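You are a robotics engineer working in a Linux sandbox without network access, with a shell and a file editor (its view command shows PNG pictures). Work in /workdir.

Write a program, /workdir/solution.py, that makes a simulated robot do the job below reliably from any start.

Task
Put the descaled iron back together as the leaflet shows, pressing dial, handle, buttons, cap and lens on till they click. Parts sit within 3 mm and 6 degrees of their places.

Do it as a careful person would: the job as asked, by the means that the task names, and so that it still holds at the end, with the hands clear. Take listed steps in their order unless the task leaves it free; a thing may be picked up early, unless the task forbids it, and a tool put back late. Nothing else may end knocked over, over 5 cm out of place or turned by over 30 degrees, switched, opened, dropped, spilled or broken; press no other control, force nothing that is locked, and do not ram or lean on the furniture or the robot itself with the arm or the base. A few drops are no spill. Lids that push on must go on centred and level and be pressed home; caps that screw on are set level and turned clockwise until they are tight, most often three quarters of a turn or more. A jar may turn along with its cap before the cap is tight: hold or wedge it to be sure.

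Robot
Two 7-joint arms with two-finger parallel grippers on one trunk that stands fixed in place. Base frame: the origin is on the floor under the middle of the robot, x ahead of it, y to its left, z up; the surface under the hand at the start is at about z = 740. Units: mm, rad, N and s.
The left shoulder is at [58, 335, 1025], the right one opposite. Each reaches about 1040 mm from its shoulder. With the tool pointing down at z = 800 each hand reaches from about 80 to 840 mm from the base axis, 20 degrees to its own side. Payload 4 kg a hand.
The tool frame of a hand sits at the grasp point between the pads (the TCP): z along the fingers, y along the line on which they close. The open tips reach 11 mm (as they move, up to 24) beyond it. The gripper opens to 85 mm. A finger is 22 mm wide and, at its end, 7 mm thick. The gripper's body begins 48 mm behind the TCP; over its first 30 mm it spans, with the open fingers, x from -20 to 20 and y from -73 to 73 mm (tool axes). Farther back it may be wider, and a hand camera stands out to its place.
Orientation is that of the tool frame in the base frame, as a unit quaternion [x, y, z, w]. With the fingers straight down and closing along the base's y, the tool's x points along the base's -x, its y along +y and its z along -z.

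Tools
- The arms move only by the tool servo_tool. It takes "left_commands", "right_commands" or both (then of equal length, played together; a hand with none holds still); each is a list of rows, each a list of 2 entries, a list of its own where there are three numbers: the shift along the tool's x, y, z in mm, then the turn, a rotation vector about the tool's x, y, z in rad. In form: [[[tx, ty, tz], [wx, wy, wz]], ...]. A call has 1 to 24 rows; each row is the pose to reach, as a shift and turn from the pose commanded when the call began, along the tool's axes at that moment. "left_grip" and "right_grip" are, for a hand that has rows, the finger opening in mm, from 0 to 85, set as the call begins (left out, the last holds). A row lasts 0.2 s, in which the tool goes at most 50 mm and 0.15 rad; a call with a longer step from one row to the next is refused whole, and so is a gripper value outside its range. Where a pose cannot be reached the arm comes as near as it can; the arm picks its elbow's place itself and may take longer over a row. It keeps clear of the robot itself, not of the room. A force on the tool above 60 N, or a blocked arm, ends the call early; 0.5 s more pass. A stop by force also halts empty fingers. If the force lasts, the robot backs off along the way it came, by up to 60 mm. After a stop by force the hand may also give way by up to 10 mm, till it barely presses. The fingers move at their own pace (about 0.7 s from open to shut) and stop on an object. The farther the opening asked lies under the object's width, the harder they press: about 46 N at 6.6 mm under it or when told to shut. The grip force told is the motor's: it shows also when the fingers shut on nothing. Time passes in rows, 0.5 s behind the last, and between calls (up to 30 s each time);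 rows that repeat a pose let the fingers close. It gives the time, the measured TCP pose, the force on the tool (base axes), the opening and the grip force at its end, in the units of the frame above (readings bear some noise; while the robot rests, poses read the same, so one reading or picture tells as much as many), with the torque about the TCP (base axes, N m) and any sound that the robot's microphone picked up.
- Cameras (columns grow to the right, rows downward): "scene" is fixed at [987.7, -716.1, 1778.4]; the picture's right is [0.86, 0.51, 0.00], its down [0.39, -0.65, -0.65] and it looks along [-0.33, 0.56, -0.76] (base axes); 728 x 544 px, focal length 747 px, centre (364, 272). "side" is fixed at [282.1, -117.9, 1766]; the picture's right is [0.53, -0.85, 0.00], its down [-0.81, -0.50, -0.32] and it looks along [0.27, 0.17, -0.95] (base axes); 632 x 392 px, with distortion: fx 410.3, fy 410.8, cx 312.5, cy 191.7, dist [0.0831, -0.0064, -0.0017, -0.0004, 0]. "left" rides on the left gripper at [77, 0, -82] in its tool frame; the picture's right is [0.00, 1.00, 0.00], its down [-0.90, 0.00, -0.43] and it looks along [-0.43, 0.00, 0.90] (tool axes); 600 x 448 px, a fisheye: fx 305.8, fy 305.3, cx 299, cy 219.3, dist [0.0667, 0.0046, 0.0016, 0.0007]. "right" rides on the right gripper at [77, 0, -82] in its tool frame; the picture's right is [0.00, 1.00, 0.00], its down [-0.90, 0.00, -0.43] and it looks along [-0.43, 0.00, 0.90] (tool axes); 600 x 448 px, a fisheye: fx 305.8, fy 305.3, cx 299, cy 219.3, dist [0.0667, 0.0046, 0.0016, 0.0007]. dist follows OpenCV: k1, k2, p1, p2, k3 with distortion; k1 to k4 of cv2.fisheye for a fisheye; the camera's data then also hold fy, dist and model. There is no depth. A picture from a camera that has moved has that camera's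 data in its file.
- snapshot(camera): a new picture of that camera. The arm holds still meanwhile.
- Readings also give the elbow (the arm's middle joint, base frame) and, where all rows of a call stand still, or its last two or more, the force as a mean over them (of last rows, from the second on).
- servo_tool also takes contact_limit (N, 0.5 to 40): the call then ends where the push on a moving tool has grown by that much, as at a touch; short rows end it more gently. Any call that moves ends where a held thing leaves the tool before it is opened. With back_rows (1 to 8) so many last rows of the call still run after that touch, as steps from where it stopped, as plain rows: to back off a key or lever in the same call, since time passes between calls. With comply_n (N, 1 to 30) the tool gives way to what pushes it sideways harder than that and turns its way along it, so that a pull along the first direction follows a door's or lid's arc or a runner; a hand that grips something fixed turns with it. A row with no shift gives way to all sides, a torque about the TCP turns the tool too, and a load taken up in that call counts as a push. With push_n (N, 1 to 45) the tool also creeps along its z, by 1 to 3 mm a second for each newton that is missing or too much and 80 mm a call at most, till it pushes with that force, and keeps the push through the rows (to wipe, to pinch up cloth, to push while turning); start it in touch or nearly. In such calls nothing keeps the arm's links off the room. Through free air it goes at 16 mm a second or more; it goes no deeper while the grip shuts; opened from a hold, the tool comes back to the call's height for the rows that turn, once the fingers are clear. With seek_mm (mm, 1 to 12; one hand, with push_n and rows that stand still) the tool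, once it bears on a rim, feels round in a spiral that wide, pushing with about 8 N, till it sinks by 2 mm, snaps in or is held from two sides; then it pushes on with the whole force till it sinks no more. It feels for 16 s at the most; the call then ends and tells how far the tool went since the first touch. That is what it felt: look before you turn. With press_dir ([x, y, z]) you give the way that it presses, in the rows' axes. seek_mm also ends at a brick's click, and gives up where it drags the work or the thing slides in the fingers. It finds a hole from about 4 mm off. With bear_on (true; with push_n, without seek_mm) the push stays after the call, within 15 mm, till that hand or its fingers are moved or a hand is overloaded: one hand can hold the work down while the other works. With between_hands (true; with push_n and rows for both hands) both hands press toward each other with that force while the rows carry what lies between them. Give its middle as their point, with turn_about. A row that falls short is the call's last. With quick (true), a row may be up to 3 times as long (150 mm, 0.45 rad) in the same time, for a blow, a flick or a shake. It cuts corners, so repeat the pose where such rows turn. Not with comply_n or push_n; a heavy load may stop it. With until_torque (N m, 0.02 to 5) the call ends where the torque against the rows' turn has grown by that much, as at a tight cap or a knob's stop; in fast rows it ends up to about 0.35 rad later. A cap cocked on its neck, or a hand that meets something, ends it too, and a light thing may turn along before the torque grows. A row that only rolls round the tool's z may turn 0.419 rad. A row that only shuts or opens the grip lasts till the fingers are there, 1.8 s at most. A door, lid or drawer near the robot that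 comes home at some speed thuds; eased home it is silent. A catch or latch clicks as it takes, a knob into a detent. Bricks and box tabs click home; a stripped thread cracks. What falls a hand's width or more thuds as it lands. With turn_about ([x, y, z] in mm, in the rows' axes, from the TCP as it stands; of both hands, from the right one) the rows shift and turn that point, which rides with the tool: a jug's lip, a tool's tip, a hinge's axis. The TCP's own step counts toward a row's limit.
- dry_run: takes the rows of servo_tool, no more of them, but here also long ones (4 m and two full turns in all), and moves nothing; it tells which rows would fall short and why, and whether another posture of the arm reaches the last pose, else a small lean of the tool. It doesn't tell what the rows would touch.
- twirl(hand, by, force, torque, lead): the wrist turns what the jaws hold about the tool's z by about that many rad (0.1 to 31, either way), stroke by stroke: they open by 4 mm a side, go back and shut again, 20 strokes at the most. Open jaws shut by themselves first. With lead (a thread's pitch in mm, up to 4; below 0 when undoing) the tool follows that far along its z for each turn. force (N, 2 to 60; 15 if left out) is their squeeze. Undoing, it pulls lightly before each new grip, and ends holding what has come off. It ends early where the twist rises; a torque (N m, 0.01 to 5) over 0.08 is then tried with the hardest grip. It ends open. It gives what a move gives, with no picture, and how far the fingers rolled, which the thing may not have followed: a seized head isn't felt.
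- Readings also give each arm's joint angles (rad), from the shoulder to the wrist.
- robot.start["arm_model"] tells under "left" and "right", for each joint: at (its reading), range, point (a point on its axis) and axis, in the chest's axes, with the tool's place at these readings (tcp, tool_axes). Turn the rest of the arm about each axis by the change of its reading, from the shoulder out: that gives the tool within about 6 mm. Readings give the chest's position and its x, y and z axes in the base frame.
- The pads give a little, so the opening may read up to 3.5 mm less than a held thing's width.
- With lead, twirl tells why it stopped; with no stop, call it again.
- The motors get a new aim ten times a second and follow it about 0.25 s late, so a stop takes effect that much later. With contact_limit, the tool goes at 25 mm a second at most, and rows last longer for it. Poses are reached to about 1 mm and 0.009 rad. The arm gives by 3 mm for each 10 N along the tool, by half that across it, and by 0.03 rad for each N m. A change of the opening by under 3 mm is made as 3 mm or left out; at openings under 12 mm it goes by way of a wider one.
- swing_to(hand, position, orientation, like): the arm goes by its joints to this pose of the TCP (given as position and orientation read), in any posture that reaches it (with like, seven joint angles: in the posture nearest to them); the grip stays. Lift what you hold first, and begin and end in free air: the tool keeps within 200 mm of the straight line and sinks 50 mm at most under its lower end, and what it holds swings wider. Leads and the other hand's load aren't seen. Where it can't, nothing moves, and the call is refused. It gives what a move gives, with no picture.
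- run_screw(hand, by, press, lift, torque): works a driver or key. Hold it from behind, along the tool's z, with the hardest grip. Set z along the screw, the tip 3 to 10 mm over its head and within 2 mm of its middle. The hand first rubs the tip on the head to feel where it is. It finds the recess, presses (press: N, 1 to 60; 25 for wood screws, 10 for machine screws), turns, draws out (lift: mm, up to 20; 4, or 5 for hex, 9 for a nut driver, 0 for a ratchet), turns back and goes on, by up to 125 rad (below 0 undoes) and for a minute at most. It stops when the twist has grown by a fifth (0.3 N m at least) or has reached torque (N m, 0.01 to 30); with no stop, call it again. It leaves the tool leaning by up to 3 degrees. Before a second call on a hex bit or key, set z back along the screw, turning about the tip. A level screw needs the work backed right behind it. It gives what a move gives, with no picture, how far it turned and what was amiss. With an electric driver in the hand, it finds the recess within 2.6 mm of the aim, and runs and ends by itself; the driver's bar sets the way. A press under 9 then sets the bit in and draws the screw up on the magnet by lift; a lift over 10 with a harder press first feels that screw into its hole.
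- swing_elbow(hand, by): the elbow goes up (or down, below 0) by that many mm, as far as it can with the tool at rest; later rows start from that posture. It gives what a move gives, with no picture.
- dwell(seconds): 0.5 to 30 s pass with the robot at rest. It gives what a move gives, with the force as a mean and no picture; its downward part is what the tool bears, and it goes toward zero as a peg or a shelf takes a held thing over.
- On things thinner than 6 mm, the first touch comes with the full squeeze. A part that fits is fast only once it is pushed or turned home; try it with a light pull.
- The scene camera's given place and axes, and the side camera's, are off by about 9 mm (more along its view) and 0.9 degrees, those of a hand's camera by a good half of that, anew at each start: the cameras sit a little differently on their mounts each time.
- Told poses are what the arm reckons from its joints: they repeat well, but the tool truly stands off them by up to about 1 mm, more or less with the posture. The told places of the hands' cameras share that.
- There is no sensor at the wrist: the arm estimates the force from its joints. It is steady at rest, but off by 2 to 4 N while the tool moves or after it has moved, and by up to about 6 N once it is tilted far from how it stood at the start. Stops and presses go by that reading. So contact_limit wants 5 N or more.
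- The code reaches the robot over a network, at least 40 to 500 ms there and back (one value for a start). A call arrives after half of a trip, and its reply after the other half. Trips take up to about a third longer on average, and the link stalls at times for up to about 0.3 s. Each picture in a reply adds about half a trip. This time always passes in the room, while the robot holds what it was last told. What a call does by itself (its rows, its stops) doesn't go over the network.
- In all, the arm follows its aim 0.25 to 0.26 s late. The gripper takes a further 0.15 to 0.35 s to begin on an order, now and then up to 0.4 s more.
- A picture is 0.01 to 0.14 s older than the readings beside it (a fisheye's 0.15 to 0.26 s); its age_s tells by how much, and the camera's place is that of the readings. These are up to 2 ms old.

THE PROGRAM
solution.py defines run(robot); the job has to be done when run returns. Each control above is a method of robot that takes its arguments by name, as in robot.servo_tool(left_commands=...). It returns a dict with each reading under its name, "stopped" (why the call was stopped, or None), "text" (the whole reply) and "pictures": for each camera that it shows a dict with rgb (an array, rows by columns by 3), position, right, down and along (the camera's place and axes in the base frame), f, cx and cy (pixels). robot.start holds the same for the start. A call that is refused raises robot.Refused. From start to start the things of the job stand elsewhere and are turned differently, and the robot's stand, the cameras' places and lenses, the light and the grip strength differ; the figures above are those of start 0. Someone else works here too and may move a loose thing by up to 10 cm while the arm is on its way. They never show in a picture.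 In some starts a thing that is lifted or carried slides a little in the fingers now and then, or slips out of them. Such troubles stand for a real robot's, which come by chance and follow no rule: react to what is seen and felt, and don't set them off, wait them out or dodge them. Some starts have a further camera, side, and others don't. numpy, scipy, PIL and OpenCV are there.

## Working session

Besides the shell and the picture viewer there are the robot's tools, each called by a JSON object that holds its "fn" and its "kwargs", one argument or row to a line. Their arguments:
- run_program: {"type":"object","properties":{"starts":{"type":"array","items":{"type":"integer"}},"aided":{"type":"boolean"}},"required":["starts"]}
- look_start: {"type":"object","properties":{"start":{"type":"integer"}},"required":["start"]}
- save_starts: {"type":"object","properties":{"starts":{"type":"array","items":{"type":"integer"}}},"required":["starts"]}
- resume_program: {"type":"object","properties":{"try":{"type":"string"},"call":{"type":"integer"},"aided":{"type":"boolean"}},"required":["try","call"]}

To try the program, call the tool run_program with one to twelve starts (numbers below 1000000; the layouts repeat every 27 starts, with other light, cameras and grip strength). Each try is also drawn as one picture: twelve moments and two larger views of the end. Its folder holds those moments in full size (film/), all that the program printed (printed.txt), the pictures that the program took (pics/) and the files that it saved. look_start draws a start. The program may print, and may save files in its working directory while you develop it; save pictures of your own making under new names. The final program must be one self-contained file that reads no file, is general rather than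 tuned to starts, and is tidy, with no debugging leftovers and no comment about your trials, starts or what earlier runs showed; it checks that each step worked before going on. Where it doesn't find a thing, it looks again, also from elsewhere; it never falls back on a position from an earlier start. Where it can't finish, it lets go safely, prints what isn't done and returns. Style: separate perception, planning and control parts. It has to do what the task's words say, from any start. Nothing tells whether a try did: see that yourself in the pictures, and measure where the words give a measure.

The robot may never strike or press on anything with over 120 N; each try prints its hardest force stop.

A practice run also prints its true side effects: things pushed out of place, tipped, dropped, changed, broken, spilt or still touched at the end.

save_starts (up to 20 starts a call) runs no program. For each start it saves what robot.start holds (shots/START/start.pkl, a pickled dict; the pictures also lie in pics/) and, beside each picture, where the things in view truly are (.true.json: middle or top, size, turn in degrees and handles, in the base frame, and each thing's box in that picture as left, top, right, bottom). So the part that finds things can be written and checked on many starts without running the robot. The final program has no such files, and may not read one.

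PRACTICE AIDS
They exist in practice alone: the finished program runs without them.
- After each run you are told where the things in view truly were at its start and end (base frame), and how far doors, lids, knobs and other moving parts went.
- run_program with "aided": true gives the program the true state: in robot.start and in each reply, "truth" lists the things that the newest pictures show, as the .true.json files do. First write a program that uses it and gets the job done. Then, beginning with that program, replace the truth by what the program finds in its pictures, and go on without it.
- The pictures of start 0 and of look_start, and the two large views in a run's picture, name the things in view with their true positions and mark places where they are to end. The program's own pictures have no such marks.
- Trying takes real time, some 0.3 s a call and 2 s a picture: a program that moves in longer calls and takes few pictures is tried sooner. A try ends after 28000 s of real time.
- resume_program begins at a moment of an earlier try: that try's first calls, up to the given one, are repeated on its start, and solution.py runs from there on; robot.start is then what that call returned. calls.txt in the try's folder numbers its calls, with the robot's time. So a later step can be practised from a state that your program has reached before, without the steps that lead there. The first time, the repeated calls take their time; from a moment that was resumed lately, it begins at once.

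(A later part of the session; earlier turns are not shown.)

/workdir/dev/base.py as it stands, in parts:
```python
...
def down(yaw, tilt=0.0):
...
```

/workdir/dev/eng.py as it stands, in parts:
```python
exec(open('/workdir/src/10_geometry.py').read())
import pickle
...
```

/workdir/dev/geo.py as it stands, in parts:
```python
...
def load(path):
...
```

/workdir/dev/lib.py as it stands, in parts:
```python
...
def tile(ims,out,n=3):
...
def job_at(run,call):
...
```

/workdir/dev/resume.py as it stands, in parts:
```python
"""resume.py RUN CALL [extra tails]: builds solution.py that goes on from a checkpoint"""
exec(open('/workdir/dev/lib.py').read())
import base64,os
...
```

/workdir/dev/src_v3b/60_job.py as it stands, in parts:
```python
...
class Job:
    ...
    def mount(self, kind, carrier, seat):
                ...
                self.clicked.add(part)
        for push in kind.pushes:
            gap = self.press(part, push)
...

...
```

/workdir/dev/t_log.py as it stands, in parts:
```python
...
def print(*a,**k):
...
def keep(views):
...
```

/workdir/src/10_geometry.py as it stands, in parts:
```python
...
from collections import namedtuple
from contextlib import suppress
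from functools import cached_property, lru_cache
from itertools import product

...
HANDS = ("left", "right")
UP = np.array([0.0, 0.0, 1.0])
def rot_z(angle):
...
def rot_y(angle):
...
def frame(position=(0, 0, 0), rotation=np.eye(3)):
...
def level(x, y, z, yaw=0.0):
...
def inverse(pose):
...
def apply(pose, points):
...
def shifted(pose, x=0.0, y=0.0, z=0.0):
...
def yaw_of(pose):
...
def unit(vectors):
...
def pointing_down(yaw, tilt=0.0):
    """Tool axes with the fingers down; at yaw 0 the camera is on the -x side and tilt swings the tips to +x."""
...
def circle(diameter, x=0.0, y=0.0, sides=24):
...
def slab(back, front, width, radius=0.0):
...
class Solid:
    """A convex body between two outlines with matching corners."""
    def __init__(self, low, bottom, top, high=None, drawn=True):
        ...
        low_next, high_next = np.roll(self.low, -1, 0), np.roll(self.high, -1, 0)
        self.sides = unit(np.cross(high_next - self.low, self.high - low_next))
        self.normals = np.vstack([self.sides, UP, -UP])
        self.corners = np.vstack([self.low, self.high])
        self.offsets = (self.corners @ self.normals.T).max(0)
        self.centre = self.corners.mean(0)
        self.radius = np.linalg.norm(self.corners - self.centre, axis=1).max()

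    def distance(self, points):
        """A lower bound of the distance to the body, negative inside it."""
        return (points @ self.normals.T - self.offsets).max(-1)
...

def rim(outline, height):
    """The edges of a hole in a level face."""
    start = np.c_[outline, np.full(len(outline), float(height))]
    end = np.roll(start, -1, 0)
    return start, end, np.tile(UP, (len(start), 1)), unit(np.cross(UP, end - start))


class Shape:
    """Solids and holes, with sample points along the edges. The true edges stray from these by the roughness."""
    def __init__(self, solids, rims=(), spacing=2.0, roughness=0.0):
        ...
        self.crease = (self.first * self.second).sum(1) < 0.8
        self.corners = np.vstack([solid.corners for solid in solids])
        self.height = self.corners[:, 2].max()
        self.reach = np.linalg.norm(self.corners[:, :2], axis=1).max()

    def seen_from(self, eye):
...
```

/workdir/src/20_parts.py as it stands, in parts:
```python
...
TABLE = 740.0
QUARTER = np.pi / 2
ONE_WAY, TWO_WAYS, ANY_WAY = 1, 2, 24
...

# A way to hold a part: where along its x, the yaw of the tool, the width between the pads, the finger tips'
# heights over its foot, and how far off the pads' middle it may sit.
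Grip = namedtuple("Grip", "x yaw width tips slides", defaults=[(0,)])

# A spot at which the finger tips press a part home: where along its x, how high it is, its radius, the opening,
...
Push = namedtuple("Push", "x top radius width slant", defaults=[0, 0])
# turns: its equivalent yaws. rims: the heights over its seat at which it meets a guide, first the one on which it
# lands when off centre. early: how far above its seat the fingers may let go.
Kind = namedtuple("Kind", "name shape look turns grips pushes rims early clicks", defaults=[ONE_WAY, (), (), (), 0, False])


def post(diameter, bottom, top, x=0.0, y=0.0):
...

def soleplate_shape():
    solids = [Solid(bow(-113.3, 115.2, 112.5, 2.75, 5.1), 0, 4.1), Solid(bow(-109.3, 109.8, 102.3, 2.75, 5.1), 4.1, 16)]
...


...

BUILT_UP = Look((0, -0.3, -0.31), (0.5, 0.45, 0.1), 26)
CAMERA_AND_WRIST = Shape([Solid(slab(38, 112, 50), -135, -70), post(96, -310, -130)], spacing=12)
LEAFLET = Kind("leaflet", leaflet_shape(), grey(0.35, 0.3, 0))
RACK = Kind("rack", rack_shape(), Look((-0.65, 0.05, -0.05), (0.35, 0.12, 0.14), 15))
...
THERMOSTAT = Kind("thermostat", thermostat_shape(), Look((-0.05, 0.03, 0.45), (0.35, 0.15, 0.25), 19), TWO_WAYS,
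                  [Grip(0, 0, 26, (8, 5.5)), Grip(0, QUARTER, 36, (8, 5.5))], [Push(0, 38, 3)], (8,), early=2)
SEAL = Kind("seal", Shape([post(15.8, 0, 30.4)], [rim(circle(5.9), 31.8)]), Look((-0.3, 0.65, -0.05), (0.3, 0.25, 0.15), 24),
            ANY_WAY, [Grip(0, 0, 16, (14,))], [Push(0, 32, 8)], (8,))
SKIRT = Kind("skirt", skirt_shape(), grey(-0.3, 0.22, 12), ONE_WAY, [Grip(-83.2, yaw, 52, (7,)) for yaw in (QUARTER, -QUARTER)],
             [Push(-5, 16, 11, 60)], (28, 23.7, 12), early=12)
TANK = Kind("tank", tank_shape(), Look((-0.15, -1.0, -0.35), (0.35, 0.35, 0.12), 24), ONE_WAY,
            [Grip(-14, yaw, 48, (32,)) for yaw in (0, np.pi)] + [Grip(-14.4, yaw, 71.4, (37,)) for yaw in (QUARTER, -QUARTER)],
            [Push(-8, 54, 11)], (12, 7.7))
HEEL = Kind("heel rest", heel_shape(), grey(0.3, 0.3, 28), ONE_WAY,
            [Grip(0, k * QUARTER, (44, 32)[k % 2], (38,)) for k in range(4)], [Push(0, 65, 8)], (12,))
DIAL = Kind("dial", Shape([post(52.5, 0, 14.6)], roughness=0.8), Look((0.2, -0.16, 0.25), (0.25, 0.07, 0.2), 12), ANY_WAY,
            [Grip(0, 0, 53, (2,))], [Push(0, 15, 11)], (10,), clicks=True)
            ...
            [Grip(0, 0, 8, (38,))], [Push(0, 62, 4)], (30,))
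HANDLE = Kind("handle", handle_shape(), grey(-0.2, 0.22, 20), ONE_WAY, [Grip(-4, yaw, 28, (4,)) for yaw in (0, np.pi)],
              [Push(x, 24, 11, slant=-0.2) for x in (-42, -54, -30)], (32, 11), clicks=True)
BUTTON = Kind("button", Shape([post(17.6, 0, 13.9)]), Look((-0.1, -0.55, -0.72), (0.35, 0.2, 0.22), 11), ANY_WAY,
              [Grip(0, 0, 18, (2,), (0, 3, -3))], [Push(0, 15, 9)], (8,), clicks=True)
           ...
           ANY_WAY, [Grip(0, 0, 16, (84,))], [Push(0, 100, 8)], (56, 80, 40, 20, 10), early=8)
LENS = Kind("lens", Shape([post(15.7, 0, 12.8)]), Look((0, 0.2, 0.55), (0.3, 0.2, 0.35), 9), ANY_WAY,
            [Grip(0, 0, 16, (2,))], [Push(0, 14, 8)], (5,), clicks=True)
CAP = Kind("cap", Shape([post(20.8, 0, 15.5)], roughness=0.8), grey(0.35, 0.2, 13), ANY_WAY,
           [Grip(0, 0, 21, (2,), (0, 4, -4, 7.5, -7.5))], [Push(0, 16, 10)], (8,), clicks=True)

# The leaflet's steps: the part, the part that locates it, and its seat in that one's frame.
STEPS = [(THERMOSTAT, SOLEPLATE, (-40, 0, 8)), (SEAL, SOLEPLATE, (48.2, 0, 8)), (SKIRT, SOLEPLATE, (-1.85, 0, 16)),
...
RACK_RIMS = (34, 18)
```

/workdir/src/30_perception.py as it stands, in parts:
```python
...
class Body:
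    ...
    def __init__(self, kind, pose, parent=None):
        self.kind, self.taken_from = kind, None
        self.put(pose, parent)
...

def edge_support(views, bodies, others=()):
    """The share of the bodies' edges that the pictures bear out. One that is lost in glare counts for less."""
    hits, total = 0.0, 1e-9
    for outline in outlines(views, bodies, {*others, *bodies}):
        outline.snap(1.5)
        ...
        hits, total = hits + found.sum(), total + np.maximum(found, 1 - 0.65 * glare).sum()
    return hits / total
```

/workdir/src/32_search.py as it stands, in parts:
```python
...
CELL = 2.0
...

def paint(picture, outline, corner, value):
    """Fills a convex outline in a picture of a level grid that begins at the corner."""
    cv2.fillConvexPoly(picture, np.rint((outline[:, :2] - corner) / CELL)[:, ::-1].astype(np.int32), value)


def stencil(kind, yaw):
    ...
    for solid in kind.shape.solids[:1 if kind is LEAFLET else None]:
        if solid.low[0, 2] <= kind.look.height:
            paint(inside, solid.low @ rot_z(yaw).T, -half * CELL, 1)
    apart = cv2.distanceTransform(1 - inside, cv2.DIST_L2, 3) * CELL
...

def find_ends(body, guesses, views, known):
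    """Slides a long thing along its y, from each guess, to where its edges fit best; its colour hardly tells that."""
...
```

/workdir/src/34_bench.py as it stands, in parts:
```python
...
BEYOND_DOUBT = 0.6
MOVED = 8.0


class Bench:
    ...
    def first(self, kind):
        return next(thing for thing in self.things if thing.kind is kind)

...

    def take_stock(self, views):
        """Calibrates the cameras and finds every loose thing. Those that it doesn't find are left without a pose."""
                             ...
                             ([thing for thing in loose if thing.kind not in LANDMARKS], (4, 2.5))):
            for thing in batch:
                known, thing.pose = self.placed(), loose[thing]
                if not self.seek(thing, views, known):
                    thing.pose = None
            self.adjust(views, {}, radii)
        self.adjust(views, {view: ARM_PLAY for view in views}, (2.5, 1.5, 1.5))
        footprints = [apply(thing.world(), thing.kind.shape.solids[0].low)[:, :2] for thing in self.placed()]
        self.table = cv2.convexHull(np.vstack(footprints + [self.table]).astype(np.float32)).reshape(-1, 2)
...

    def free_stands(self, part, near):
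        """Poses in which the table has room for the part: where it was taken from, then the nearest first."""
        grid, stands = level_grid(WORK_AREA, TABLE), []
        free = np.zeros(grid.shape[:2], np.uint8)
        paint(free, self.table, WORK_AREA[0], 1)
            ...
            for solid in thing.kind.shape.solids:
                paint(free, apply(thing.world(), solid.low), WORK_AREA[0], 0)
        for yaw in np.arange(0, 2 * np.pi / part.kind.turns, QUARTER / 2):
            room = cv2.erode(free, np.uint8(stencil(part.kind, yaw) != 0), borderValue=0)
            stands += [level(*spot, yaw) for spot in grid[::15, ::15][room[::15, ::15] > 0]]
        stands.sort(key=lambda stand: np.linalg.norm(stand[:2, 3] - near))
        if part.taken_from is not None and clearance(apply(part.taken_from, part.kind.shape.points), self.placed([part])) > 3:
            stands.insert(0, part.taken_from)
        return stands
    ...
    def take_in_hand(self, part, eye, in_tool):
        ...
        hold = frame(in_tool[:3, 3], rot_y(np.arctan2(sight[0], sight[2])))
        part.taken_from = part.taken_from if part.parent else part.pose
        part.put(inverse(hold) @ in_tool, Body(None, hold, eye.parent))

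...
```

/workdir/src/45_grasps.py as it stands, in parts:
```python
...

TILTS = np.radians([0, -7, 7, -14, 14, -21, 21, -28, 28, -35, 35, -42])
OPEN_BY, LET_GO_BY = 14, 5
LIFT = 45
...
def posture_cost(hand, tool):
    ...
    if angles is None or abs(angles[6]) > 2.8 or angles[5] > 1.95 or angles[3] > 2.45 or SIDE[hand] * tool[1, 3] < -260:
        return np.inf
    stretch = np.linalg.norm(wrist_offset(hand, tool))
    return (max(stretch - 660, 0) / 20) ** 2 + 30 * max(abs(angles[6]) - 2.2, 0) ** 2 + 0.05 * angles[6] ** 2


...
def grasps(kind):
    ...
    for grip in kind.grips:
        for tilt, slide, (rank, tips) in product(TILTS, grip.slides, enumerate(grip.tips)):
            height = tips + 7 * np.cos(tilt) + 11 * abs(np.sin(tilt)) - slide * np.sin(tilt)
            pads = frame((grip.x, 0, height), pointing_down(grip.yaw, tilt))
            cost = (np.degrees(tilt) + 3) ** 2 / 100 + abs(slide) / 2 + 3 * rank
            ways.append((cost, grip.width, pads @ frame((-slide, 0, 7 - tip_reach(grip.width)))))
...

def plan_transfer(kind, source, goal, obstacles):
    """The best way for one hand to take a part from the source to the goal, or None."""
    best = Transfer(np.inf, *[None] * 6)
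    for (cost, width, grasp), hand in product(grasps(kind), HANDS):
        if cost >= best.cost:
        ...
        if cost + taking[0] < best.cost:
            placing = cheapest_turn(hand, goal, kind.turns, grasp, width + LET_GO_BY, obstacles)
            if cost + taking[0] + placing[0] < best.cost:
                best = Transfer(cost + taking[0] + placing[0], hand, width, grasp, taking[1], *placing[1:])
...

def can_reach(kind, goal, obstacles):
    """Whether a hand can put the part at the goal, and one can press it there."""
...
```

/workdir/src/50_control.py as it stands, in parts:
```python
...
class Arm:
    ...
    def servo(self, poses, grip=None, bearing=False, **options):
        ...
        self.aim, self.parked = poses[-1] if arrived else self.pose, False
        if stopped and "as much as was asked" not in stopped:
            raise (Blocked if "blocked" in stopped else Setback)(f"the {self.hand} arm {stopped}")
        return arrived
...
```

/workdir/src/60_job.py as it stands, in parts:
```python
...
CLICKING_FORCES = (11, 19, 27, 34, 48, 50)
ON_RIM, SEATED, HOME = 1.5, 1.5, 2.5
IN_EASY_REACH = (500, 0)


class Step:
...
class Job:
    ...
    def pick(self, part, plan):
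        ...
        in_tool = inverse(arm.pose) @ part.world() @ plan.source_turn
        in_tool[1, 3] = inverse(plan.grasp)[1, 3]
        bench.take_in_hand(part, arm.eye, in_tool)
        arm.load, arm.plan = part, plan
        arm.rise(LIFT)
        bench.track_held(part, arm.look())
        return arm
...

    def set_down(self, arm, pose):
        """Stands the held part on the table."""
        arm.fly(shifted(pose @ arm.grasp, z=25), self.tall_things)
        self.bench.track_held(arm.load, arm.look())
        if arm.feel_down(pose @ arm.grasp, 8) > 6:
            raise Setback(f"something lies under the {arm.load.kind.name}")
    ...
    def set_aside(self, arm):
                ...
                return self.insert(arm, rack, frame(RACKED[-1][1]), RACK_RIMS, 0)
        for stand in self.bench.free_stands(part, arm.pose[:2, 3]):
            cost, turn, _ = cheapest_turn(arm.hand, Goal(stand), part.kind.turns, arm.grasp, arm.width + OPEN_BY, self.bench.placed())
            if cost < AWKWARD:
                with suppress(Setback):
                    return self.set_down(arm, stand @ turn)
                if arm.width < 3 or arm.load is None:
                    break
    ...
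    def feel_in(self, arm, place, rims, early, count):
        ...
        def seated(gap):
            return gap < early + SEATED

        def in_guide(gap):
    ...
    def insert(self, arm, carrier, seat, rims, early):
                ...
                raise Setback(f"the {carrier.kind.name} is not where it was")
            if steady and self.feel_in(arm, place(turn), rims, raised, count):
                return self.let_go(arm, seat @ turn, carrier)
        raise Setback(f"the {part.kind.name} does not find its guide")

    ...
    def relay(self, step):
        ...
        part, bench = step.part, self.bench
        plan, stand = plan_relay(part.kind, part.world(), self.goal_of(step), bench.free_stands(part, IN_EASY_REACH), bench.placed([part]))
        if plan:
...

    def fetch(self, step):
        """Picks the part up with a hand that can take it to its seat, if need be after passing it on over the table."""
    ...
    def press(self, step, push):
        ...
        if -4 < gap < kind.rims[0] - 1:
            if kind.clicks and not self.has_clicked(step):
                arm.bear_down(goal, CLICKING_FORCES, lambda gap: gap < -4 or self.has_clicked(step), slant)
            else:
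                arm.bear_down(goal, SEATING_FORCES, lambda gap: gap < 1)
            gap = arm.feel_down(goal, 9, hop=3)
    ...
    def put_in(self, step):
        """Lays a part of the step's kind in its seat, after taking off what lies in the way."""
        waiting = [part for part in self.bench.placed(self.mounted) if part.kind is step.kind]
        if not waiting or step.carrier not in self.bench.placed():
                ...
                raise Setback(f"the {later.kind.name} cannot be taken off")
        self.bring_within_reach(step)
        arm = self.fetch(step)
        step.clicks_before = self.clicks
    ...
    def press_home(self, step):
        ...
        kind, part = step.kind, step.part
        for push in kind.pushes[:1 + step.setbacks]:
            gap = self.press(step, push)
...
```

View /workdir/v/a.png

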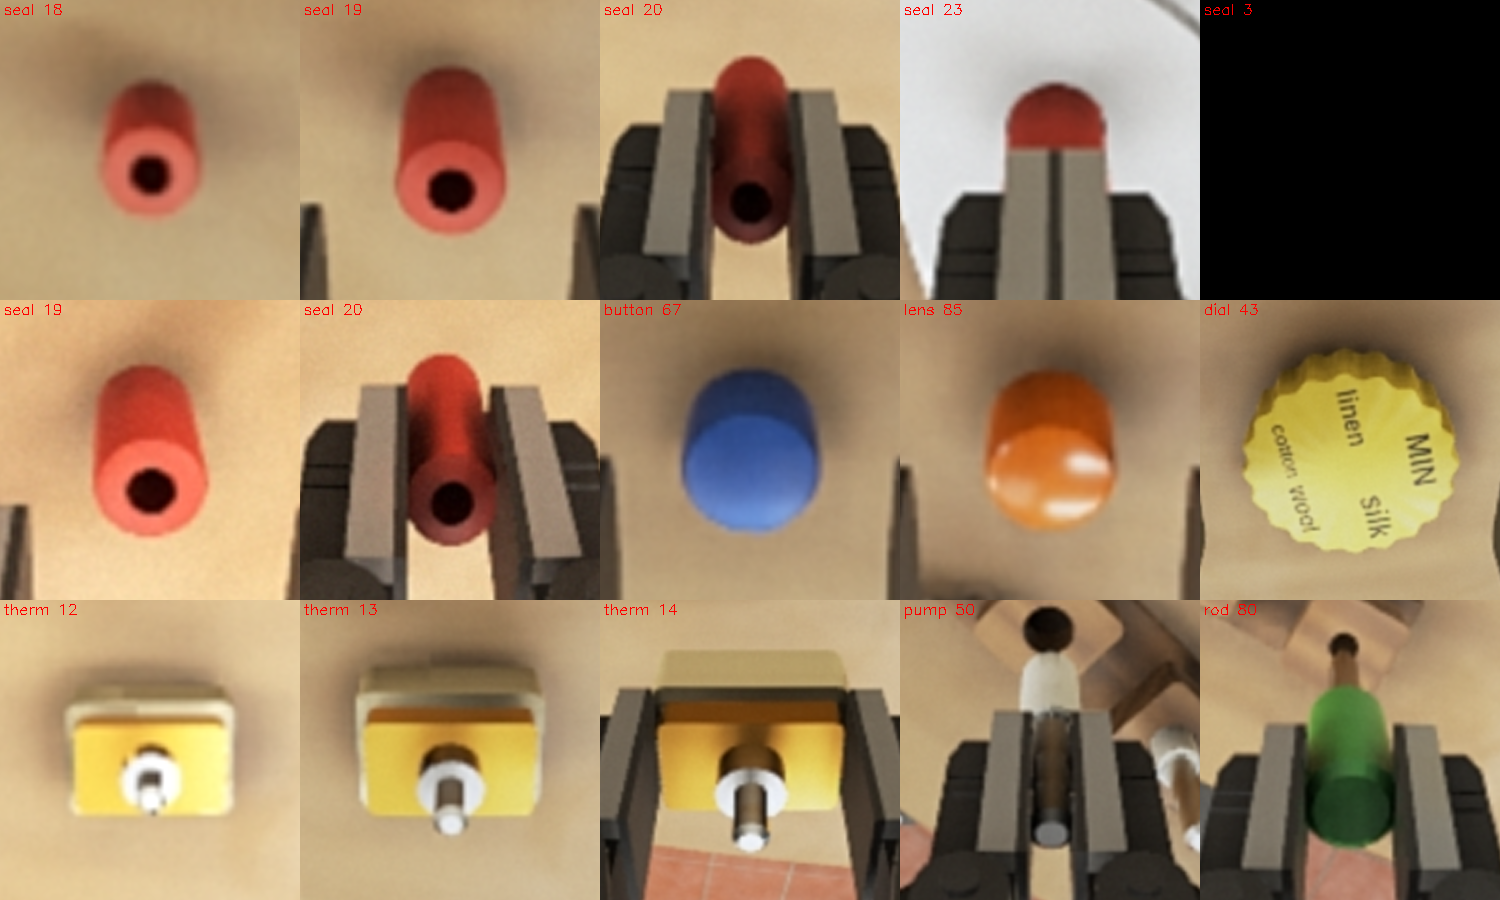

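```bash
cd /workdir && rm -rf dev/src_v4 && cp -r src dev/src_v4 && python3 - <<'E'
def edit(p,*pairs):
    s=open('src/'+p).read()
    for a,b in pairs:
        assert s.count(a)==1,(p,a,s.count(a)); s=s.replace(a,b)
    open('src/'+p,'w').write(s)

edit('10_geometry.py',
('from contextlib import suppress\n','from contextlib import suppress\nfrom copy import copy\n'),
('''        self.sides = unit(np.cross(high_next - self.low, self.high - low_next))
        self.normals = np.vstack([self.sides, UP, -UP])
        self.corners = np.vstack([self.low, self.high])
        self.offsets = (self.corners @ self.normals.T).max(0)
        self.centre = self.corners.mean(0)
        self.radius = np.linalg.norm(self.corners - self.centre, axis=1).max()
''','''        self.sides = unit(np.cross(high_next - self.low, self.high - low_next))
        self.set_hull(np.vstack([self.low, self.high]), np.vstack([self.sides, UP, -UP]))

    def set_hull(self, corners, normals):
        self.corners, self.normals = corners, normals
        self.offsets = (corners @ normals.T).max(0)
        self.centre = corners.mean(0)
        self.radius = np.linalg.norm(corners - self.centre, axis=1).max()
'''),
('''def rim(outline, height):
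    """The edges of a hole in a level face."""''','''def rim(outline, height, facing=UP):
    """The edges of a hole in a level face."""'''),
('np.tile(UP, (len(start), 1)), unit(np.cross(UP, end - start))','np.tile(facing, (len(start), 1)), unit(np.cross(UP, end - start))'),
('''        self.corners = np.vstack([solid.corners for solid in solids])
        self.height = self.corners[:, 2].max()
        self.reach = np.linalg.norm(self.corners[:, :2], axis=1).max()
''','''        self.measure()

    def measure(self):
        self.corners = np.vstack([solid.corners for solid in self.solids])
        self.height = self.corners[:, 2].max()
        self.reach = np.linalg.norm(self.corners[:, :2], axis=1).max()

    def moved(self, pose):
        """A copy of the shape in that pose."""
        shape, turn = copy(self), pose[:3, :3].T
        shape.points, shape.solids = apply(pose, self.points), [copy(solid) for solid in self.solids]
        shape.tangents, shape.first, shape.second = self.tangents @ turn, self.first @ turn, self.second @ turn
        for solid in shape.solids:
            solid.set_hull(apply(pose, solid.corners), solid.normals @ turn)
        shape.measure()
        return shape
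'''))

edit('20_parts.py',
('''# A way to hold a part: where along its x, the yaw of the tool, the width between the pads, the finger tips'
# heights over its foot, and how far off the pads' middle it may sit.
Grip = namedtuple("Grip", "x yaw width tips slides", defaults=[(0,)])
''','''# The tool's tilts for ordinary work, and those that lie a quarter turn apart with the hand clear of the table.
TILTS = np.radians([0, -7, 7, -14, 14, -21, 21, -28, 28, -35, 35, -42])
RIGHTING_TILTS = np.radians([30, 35, 25, -60, -55, -65])

# A way to hold a part: where along its x, the yaw of the tool, the width between the pads, the finger tips'
# heights over its foot, how far off the pads' middle it may sit, and the tool's tilts.
Grip = namedtuple("Grip", "x yaw width tips slides tilts", defaults=[(0,), TILTS])
'''),
('''# lands when off centre. early: how far above its seat the fingers may let go.
Kind = namedtuple("Kind", "name shape look turns grips pushes rims early clicks", defaults=[ONE_WAY, (), (), (), 0, False])
''','''# lands when off centre. early: how far above its seat the fingers may let go. For a part that has fallen over,
# righted: the kind that a quarter turn makes of it, and rest: the pose of its upright frame in its present one.
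Kind = namedtuple("Kind", "name shape look turns grips pushes rims early clicks righted rest",
                  defaults=[ONE_WAY, (), (), (), 0, False, None, np.eye(4)])
'''),
('''def soleplate_shape():''','''def knob_shape(diameter, height, bore, roughness=0.0):
    return Shape([post(diameter, 0, height)], [rim(circle(bore), 0, -UP)], roughness=roughness)


def soleplate_shape():'''),
('Shape([post(52.5, 0, 14.6)], roughness=0.8)','knob_shape(52.5, 14.6, 7.5, 0.8)'),
('Shape([post(17.6, 0, 13.9)])','knob_shape(17.6, 13.9, 9)'),
('Shape([post(15.7, 0, 12.8)])','knob_shape(15.7, 12.8, 7.5)'),
('Shape([post(20.8, 0, 15.5)], roughness=0.8)','knob_shape(20.8, 15.5, 15, 0.8)'),
('''BUILT_UP = Look''','''def fallen(kind, rotation, righted):
    """The kind as it rests on the table after that turn."""
    corners = kind.shape.corners @ rotation.T
    rest = frame(-(corners.min(0) + corners.max(0) * (1, 1, 0)) / (2, 2, 1), rotation)
    shape, grips = kind.shape.moved(rest), []
    for grip in kind.grips:
        x, _, z = apply(rest, (grip.x, 0, grip.tips[-1] + 6))
        if abs((rotation @ rot_z(grip.yaw))[1, 1]) > 0.9 and grip.yaw < np.pi:
            grips += [Grip(x, yaw, grip.width, (max(z - 8, 1.5),), tilts=RIGHTING_TILTS) for yaw in (0, np.pi)]
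    look = kind.look._replace(height=0.75 * shape.height)
    return Kind(kind.name, shape, look, kind.turns if rotation[2, 2] < -0.9 else ONE_WAY, grips, righted=righted, rest=rest)


def rests_of(kind):
    """The kind upright, on its side and, if it is a short round one, upside down."""
    sides = [fallen(kind, rot_y(QUARTER) @ rot_z(yaw), kind) for yaw in ((0, QUARTER) if kind is THERMOSTAT else (0,))]
    return [kind] + sides + [fallen(kind, rot_y(np.pi), sides[0])] * int(kind.turns == ANY_WAY and kind.shape.height < 35)


BUILT_UP = Look'''),
('''LEAFLET = Kind(''','''TABLE_TOP = Kind("table", Shape([Solid(slab(0, 1500, 3000), -500, 0)], spacing=1000), None)
LEAFLET = Kind('''),
('[Push(x, 24, 11, slant=-0.2) for x in (-42, -54, -30)]','[Push(x, 24, 11, slant=-0.2) for x in (-42, -52)]'),
('''# The leaflet's steps:''','''# How a part may come to rest after a fall. The broad, flat ones land as they were held.
RESTS = {kind.name: [kind] for kind in (SKIRT, TANK, HANDLE)}
RESTS |= {kind.name: rests_of(kind) for kind in (THERMOSTAT, SEAL, HEEL, DIAL, PUMP, BUTTON, ROD, LENS, CAP)}

# The leaflet's steps:'''))

edit('30_perception.py',
('self.kind, self.taken_from = kind, None','self.kind, self.stand, self.left_seat, self.handled = kind, None, None, False'),
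('''def edge_support(views, bodies, others=()):
    """The share of the bodies' edges that the pictures bear out. One that is lost in glare counts for less."""
    hits, total = 0.0, 1e-9
''','''def edge_count(views, bodies, others):
    """How many of the bodies' edge samples the pictures bear out, and of how many. One lost in glare counts for less."""
    hits, total = 0.0, 1e-9
'''),
('''    return hits / total
''','''    return hits, total


def edge_support(views, bodies, others):
    """The share of the bodies' edges that the pictures bear out."""
    hits, total = edge_count(views, bodies, others)
    return hits / total
'''))

edit('32_search.py',
('''def paint(picture, outline, corner, value):
    """Fills a convex outline in a picture of a level grid that begins at the corner."""
    cv2.fillConvexPoly(picture, np.rint((outline[:, :2] - corner) / CELL)[:, ::-1].astype(np.int32), value)
''','''def paint(picture, points, corner, value):
    """Fills the points' convex outline in a picture of a level grid that begins at the corner."""
    cv2.fillConvexPoly(picture, cv2.convexHull(np.rint((points[:, 1::-1] - corner[::-1]) / CELL).astype(np.int32)), value)
'''),
('''        if solid.low[0, 2] <= kind.look.height:
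            paint(inside, solid.low @ rot_z(yaw).T, -half * CELL, 1)''','''        if solid.corners[:, 2].min() <= kind.look.height:
            paint(inside, solid.corners @ rot_z(yaw).T, np.full(2, -half * CELL), 1)'''),
('''def find_ends(''','''def evidence(body, views, known):
    """Grows with each of the body's edges that shows and falls with each that doesn't, so it tells like shapes apart."""
    views = best_views(body, views, known, 4)
    fit(views, {body: play_of(body, (1, 1, 1, 0.02, 0.02, 0.03))}, known, (2.5, 1.5))
    hits, total = edge_count(views, [body], known)
    return (hits - 0.4 * total) / max(len(views), 1)


def find_ends('''))

edit('34_bench.py',
('return next(thing for thing in self.things if thing.kind is kind)','return next(thing for thing in self.things if thing.kind.name == kind.name)'),
('''    def take_stock(self, views):''','''    def seek_fallen(self, part, views, known, area=WORK_AREA):
        """Finds a part that may have fallen: on the table in any of its rests, or back in the seat that it left."""
        options = [Body(kind, part.pose if kind is part.kind else None) for kind in RESTS[part.kind.name]]
        options = [body for body in options if self.seek(body, views, known, area)]
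        if part.left_seat and part.left_seat[1] in known:
            seat, carrier = part.left_seat
            options += [Body(RESTS[part.kind.name][0], shifted(seat, z=z), carrier) for z in (0, HALF_WAY_IN)]
        weighed = [(evidence(copy(body), views, known), body) for body in options]
        weight, best = max(weighed, key=lambda option: option[0], default=(-1, None))
        if weight > 0 or best and best.parent is None:
            part.kind = best.kind
            part.put(best.pose, best.parent)
            return True
        return False

    def take_stock(self, views):'''),
('''            for thing in batch:
                known, thing.pose = self.placed(), loose[thing]
                if not self.seek(thing, views, known):
                    thing.pose = None
''','''            for thing in sorted(batch, key=lambda thing: thing.handled):
                known, thing.pose = self.placed(), loose[thing]
                if thing.handled or not self.seek(thing, views, known):
                    if thing.kind.name not in RESTS or not self.seek_fallen(thing, views, known):
                        thing.pose = None
'''),
('apply(thing.world(), thing.kind.shape.solids[0].low)[:, :2]','apply(thing.world(), thing.kind.shape.solids[0].corners)[:, :2]'),
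('''    def free_stands(self, part, near):
        """Poses in which the table has room for the part: where it was taken from, then the nearest first."""
        grid, stands = level_grid(WORK_AREA, TABLE), []
''','''    def free_stands(self, part, near):
        """Poses in which the table has room to set the part down: where it stood before, then the nearest first."""
        kind, grid, stands = part.kind.righted or part.kind, level_grid(WORK_AREA, TABLE), []
'''),
('paint(free, apply(thing.world(), solid.low), WORK_AREA[0], 0)','paint(free, apply(thing.world(), solid.corners), WORK_AREA[0], 0)'),
('2 * np.pi / part.kind.turns, QUARTER / 2):','2 * np.pi / kind.turns, QUARTER / 2):'),
('np.uint8(stencil(part.kind, yaw) != 0)','np.uint8(stencil(kind, yaw) != 0)'),
('''        if part.taken_from is not None and clearance(apply(part.taken_from, part.kind.shape.points), self.placed([part])) > 3:
            stands.insert(0, part.taken_from)''','''        if part.stand is not None and clearance(apply(part.stand, kind.shape.points), self.placed([part])) > 3:
            stands.insert(0, part.stand)'''),
('''        part.taken_from = part.taken_from if part.parent else part.pose
''','''        part.stand, part.left_seat = (part.stand, (part.seat, part.parent)) if part.parent else (part.pose, None)
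        part.handled = True
'''),
('MOVED = 8.0\n','MOVED, HALF_WAY_IN = 8.0, 17.0\n'))

edit('45_grasps.py',
('TILTS = np.radians([0, -7, 7, -14, 14, -21, 21, -28, 28, -35, 35, -42])\n',''),
('''        return np.inf
    stretch =''','''        return np.inf
    if tool[2, 2] > -0.7 and (abs(angles[4]) > 1.8 or abs(angles[6]) > 2.4):
        return np.inf
    stretch ='''),
('product(TILTS, grip.slides, enumerate(grip.tips))','product(grip.tilts, grip.slides, enumerate(grip.tips))'),
('cost = (np.degrees(tilt) + 3) ** 2 / 100','cost = (np.degrees(tilt - grip.tilts[0]) + 3) ** 2 / 100'),
('''def plan_transfer(kind, source, goal, obstacles):
    """The best way for one hand to take a part from the source to the goal, or None."""
    best = Transfer(np.inf, *[None] * 6)
''','''def righting(kind):
    """What a part in the hand counts as, and the pose of its frame on the table in that kind's frame."""
    return (kind.righted, kind.righted.rest @ inverse(kind.rest)) if kind.righted else (kind, np.eye(4))


def plan_transfer(kind, source, goal, obstacles):
    """The best way for one hand to take a part from the source to the goal, righting it if it has fallen; or None."""
    best, (held, change) = Transfer(np.inf, *[None] * 6), righting(kind)
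'''),
('placing = cheapest_turn(hand, goal, kind.turns, grasp, width + LET_GO_BY, obstacles)\n            if','placing = cheapest_turn(hand, goal, held.turns, change @ grasp, width + LET_GO_BY, obstacles)\n            if'),
('''def can_reach(''','''def plan_righting(kind, source, goals, obstacles):
    """A transfer that turns a fallen part a quarter nearer to upright, and the goal at which it ends."""
    obstacles, best = obstacles + [Body(TABLE_TOP, frame((0, 0, TABLE)))], (None, None)
    for goal in goals[:200]:
        plan = plan_transfer(kind, source, goal, obstacles)
        if plan and (best[0] is None or plan.cost < best[0].cost):
            best = (plan, goal)
        if plan and plan.cost < AWKWARD:
            break
    return best


def plan_looks(pose, obstacles):
    """Hands, and their poses, that show a spot on the table closely from up to four sides."""
    looks = []
    for yaw in yaw_of(pose) + 0.4 + QUARTER * np.arange(4):
        options = []
        for hand, distance, tilt in product(HANDS, (65, 100, 150), (0.35, 0, -0.35)):
            tool = frame(pose[:3, 3], pointing_down(yaw, tilt)) @ frame((0, 0, -distance))
            if (cost := posture_cost(hand, shifted(tool, z=LIFT))) < AWKWARD:
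                cost += crowding_cost(tool, 85, obstacles) + distance / 4 - 20 * tilt + 15 * (SIDE[hand] * pose[1, 3] < 0)
                options += [(cost, hand, tool)] * int(cost < np.inf)
        looks += [min(options, key=lambda option: option[0])[1:]] if options else []
    return sorted(looks, key=lambda look: (look[0], joint_angles(*look)[6]))


def can_reach('''))

edit('50_control.py',
('''        if stopped and "as much as was asked" not in stopped:
''','''        if stopped and "as much as was asked" not in stopped and (self.load or "held thing" not in stopped):
'''))

edit('60_job.py',
('ON_RIM, SEATED, HOME = 1.5, 1.5, 2.5','ON_RIM, SEATED, HOME = 1.5, 2.7, 2.5'),
('''        in_tool[1, 3] = inverse(plan.grasp)[1, 3]
        bench.take_in_hand(part, arm.eye, in_tool)
        arm.load, arm.plan = part, plan
''','''        in_tool[1, 3] = inverse(plan.grasp)[1, 3]
        part.kind, change = righting(part.kind)
        bench.take_in_hand(part, arm.eye, in_tool @ inverse(change))
        arm.load, arm.plan = part, plan._replace(grasp=change @ plan.grasp)
'''),
('''    def set_down(self, arm, pose):
        """Stands the held part on the table."""''','''    def set_down(self, arm, pose, early=0):
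        """Stands the held part on the table."""'''),
('if arm.feel_down(pose @ arm.grasp, 8) > 6:','if arm.feel_down(pose @ arm.grasp, -early or 8) > early + 6:'),
('''        for stand in self.bench.free_stands(part, arm.pose[:2, 3]):
            cost, turn, _ = cheapest_turn(arm.hand, Goal(stand), part.kind.turns, arm.grasp, arm.width + OPEN_BY, self.bench.placed())
            if cost < AWKWARD:
                with suppress(Setback):
                    return self.set_down(arm, stand @ turn)
''','''        for stand in self.bench.free_stands(part.kind, part, arm.pose[:2, 3]):
            cost, turn, _ = cheapest_turn(arm.hand, Goal(stand), part.kind.turns, arm.grasp, arm.width + OPEN_BY, self.bench.placed())
            if cost < AWKWARD:
                with suppress(Setback):
                    return self.set_down(arm, stand @ turn)
'''),
('return gap < early + SEATED\n','return gap < early + min(SEATED, rims[0] / 3)\n'),
('''            if steady and self.feel_in(arm, place(turn), rims, raised, count):
                return self.let_go(arm, seat @ turn, carrier)
''','''            if steady and self.feel_in(arm, place(turn), rims, raised, count):
                return self.let_go(arm, seat @ turn, carrier)
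'''),
('bench.free_stands(part, IN_EASY_REACH)','bench.free_stands(part.kind, part, IN_EASY_REACH)'),
('''    def fetch(self, step):''','''    def inspect(self, part):
        """Looks at a loose part from all sides, to tell how it rests."""
        bench, pose, views = self.bench, part.world(), []
        for hand, tool in plan_looks(pose, bench.placed()):
            arm = self.use(hand)
            arm.fly(tool, self.tall_things, grip=85)
            views.append(arm.look())
        if views and not bench.seek_fallen(part, views, bench.placed([part]), around(pose, 70)):
            part.put(None)
            raise Setback(f"the {part.kind.name} is not where it was")

    def stand_up(self, part):
        """Turns a part that has fallen over, a quarter at a time, till it stands upright. The rod goes into the rack."""
        bench, rack = self.bench, self.bench.first(RACK)
        for _ in range(RIGHTINGS):
            if part.parent is None and len(RESTS[part.kind.name]) > 1:
                self.inspect(part)
            if not (kind := part.kind.righted):
                return
            racking = kind is ROD and rack.pose is not None
            if racking:
                goals = [Goal(rack.pose @ frame(RACKED[-1][1]), max(RACK_RIMS) + 20)]
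            else:
                goals = [Goal(stand, early=DROP) for stand in bench.free_stands(kind, part, part.pose[:2, 3])]
            plan, goal = plan_righting(part.kind, part.pose, goals, bench.placed([part]))
            if plan is None:
                raise Setback(f"no hand can right the {kind.name}")
            arm = self.pick(part, plan)
            self.set_aside(arm) if racking else self.set_down(arm, goal.pose @ plan.goal_turn, plan.early)
        raise Setback(f"the {part.kind.name} does not stay upright")

    def fetch(self, step):'''),
('''            if kind.clicks and not self.has_clicked(step):
                arm.bear_down(goal, CLICKING_FORCES, lambda gap: gap < -4 or self.has_clicked(step), slant)
            else:
''','''            if kind.clicks:
                clicks, forces = self.clicks, SEATING_FORCES if self.has_clicked(step) else CLICKING_FORCES
                arm.bear_down(goal, forces, lambda gap: gap < -4 or self.clicks > clicks, slant)
            else:
'''),
('if part.kind is step.kind]','if part.kind.name == step.kind.name]'),
('''        self.bring_within_reach(step)
''','''        if step.part.handled or step.part.kind.righted:
            self.stand_up(step.part)
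        self.bring_within_reach(step)
'''),
('for push in kind.pushes[:1 + step.setbacks]:','for push in kind.pushes:'),
('IN_EASY_REACH = (500, 0)\n','IN_EASY_REACH = (500, 0)\nRIGHTINGS, DROP = 5, 8\n'))
edit('34_bench.py',
('def free_stands(self, part, near):','def free_stands(self, kind, part, near):'),
('room to set the part down: where','room for the part as that kind: where'),
('kind, grid, stands = part.kind.righted or part.kind, level_grid(WORK_AREA, TABLE), []','grid, stands = level_grid(WORK_AREA, TABLE), []'))
E
sed -i 's/t\.taken_from/t.stand/g' dev/t_log.py dev/lib.py dev/resume.py
cat > dev/r1.py <<'E'
exec(open('/workdir/dev/lib.py').read())
j=job_at('027_start5',min(pickle.load(open('/workdir/runs/027_start5/ckpt.pkl','rb')))); b=j.bench; rng=np.random.default_rng(int(sys.argv[1]))
for name,rests in RESTS.items():
    for kind in rests[1:]:
        part=b.first(rests[0]); keep=(part.kind,part.pose,part.parent); out=[]
        for k in range(5):
            part.kind=kind; part.put(None); S=b.free_stands(kind,part,(500,0)); part.put(S[rng.integers(len(S))]@level(0,0,0,rng.uniform(-.4,.4))); t0=time.time()
            nxt=kind.righted
            goals=[Goal(b.first(RACK).pose@frame(RACKED[-1][1]),54)] if nxt is ROD else [Goal(s,early=DROP) for s in b.free_stands(nxt,part,part.pose[:2,3])]
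            plan,goal=plan_righting(kind,part.pose,goals,b.placed([part])); n=len(plan_looks(part.pose,b.placed()))
            if plan is None: out.append('(%d,%d) NONE %ds L%d'%(*part.pose[:2,3],time.time()-t0,n)); continue
            A=shifted(part.pose@plan.source_turn@plan.grasp,z=45); B=shifted(goal.pose@plan.goal_turn@righting(kind)[1]@plan.grasp,z=25)
            W=route(plan.hand,A,joint_angles(plan.hand,A)[6],B,np.zeros((0,3)),j.tall_things); Q=np.array([joint_angles(plan.hand,w) for w in W])
            out.append('(%d,%d) c%.0f t%.0f e%d %ds L%d jump%.1f q7 %.1f'%(*part.pose[:2,3],plan.cost,np.degrees(np.arcsin(-A[2,0])),plan.early,time.time()-t0,n,abs(np.diff(Q,axis=0)).max(),abs(Q[:,6]).max()))
        part.kind=keep[0]; part.put(*keep[1:]); print(name,'%.0f'%kind.shape.height,' | '.join(out),flush=True)
E
timeout 550 python3 dev/r1.py 0
```

```text
thermostat 36 (590,-340) c9 t30 e6 0s L4 jump0.4 q7 2.4 | (740,-190) NONE 3s L4 | (530,80) c12 t35 e8 0s L4 jump0.5 q7 2.4 | (530,20) c14 t30 e6 0s L4 jump0.3 q7 2.7 | (740,-130) NONE 2s L4
thermostat 26 (710,-220) c75 t-55 e6 4s L4 jump1.7 q7 2.4 | (650,-250) NONE 1s L4 | (620,-370) NONE 0s L3 | (740,50) c15 t35 e6 0s L4 jump1.2 q7 2.4 | (590,-340) NONE 1s L4
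seal 16 (710,-280) c8 t30 e0 0s L4 jump0.6 q7 2.6 | (500,-160) c20 t25 e2 0s L4 jump0.3 q7 2.4 | (590,20) c8 t30 e0 0s L4 jump0.5 q7 2.4 | (650,-160) c8 t30 e0 0s L4 jump0.1 q7 2.3 | (530,-10) c12 t25 e0 0s L4 jump0.4 q7 2.4
seal 30 (620,20) c22 t35 e8 0s L4 jump0.8 q7 2.5 | (470,-190) c24 t35 e8 7s L4 jump0.9 q7 2.4 | (560,290) c22 t35 e8 7s L4 jump0.6 q7 2.4 | (560,-340) c22 t25 e8 16s L4 jump0.3 q7 2.4 | (770,-310) c19 t35 e8 0s L4 jump1.1 q7 2.5
heel rest 38 (740,-250) NONE 1s L3 | (530,-310) c2 t35 e0 0s L3 jump0.3 q7 2.4 | (650,-250) c8 t35 e0 0s L4 jump1.5 q7 2.6 | (740,-220) c12 t35 e0 0s L4 jump1.5 q7 2.7 | (650,-220) NONE 1s L4
dial 52 (740,-130) NONE 1s L4 | (740,-160) c15 t30 e8 0s L4 jump1.0 q7 2.5 | (650,-190) NONE 1s L3 | (680,-280) c14 t25 e8 0s L4 jump0.4 q7 2.5 | (680,-250) c13 t30 e8 0s L4 jump0.8 q7 2.5
dial 15 (650,-190) c4 t35 e0 0s L3 jump1.5 q7 2.6 | (590,-370) c4 t30 e0 10s L4 jump0.3 q7 2.4 | (560,20) c11 t35 e0 1s L4 jump0.6 q7 2.4 | (530,80) c8 t35 e0 1s L4 jump0.6 q7 2.4 | (680,-160) c10 t35 e0 0s L4 jump2.0 q7 2.6
pump 13 (680,50) c9 t30 e0 0s L4 jump0.6 q7 2.5 | (530,-310) c10 t35 e0 0s L4 jump0.2 q7 2.4 | (710,110) c8 t25 e0 0s L4 jump0.8 q7 2.5 | (770,-250) c9 t30 e0 0s L4 jump0.8 q7 2.5 | (650,-310) NONE 1s L4
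button 18 (560,-280) c29 t35 e8 0s L3 jump0.2 q7 2.3 | (710,-130) NONE 1s L4 | (560,290) c24 t30 e8 0s L4 jump0.1 q7 2.3 | (770,-100) NONE 0s L1 | (500,-370) NONE 0s L4
button 14 (620,110) c19 t30 e8 1s L4 jump1.6 q7 2.6 | (590,290) c30 t35 e8 5s L4 jump0.5 q7 2.4 | (530,110) c26 t35 e8 1s L4 jump0.8 q7 2.4 | (740,-70) c20 t30 e8 0s L4 jump0.9 q7 2.5 | (740,80) c20 t35 e8 0s L4 jump5.8 q7 3.0
rod 16 (560,50) c7 t30 e0 0s L4 jump0.6 q7 2.5 | (740,-100) NONE 0s L4 | (770,-130) c81 t-55 e0 0s L1 jump1.1 q7 2.4 | (560,-370) NONE 0s L3 | (740,80) c13 t35 e0 0s L4 jump0.9 q7 2.4
lens 16 (710,-160) c22 t30 e8 0s L4 jump0.9 q7 2.4 | (530,80) c20 t30 e8 0s L4 jump0.5 q7 2.4 | (710,-130) NONE 1s L4 | (560,-370) NONE 0s L4 | (620,-370) c35 t25 e8 0s L4 jump0.4 q7 2.4
lens 13 (800,-280) c20 t30 e8 0s L4 jump4.4 q7 2.7 | (560,-370) c22 t30 e8 21s L3 jump0.3 q7 2.4 | (590,80) c25 t35 e8 2s L4 jump0.8 q7 2.4 | (770,-250) c20 t30 e8 1s L4 jump1.6 q7 2.6 | (740,-10) c22 t30 e8 0s L4 jump1.0 q7 2.5
cap 21 (620,50) c19 t30 e8 0s L4 jump0.7 q7 2.5 | (680,-160) c19 t30 e8 0s L3 jump0.5 q7 2.4 | (560,-340) NONE 1s L4 | (740,-280) c21 t30 e8 0s L4 jump0.6 q7 2.5 | (500,-340) c25 t30 e8 0s L4 jump0.2 q7 2.4
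cap 16 (710,-130) c19 t35 e8 0s L3 jump1.1 q7 2.7 | (620,-250) c25 t30 e8 0s L4 jump4.3 q7 3.0 | (500,-310) c17 t30 e8 39s L4 jump0.3 q7 2.4 | (560,-10) c24 t35 e8 1s L4 jump0.5 q7 2.4 | (710,-160) c17 t30 e8 0s L4 jump1.3 q7 2.8
```

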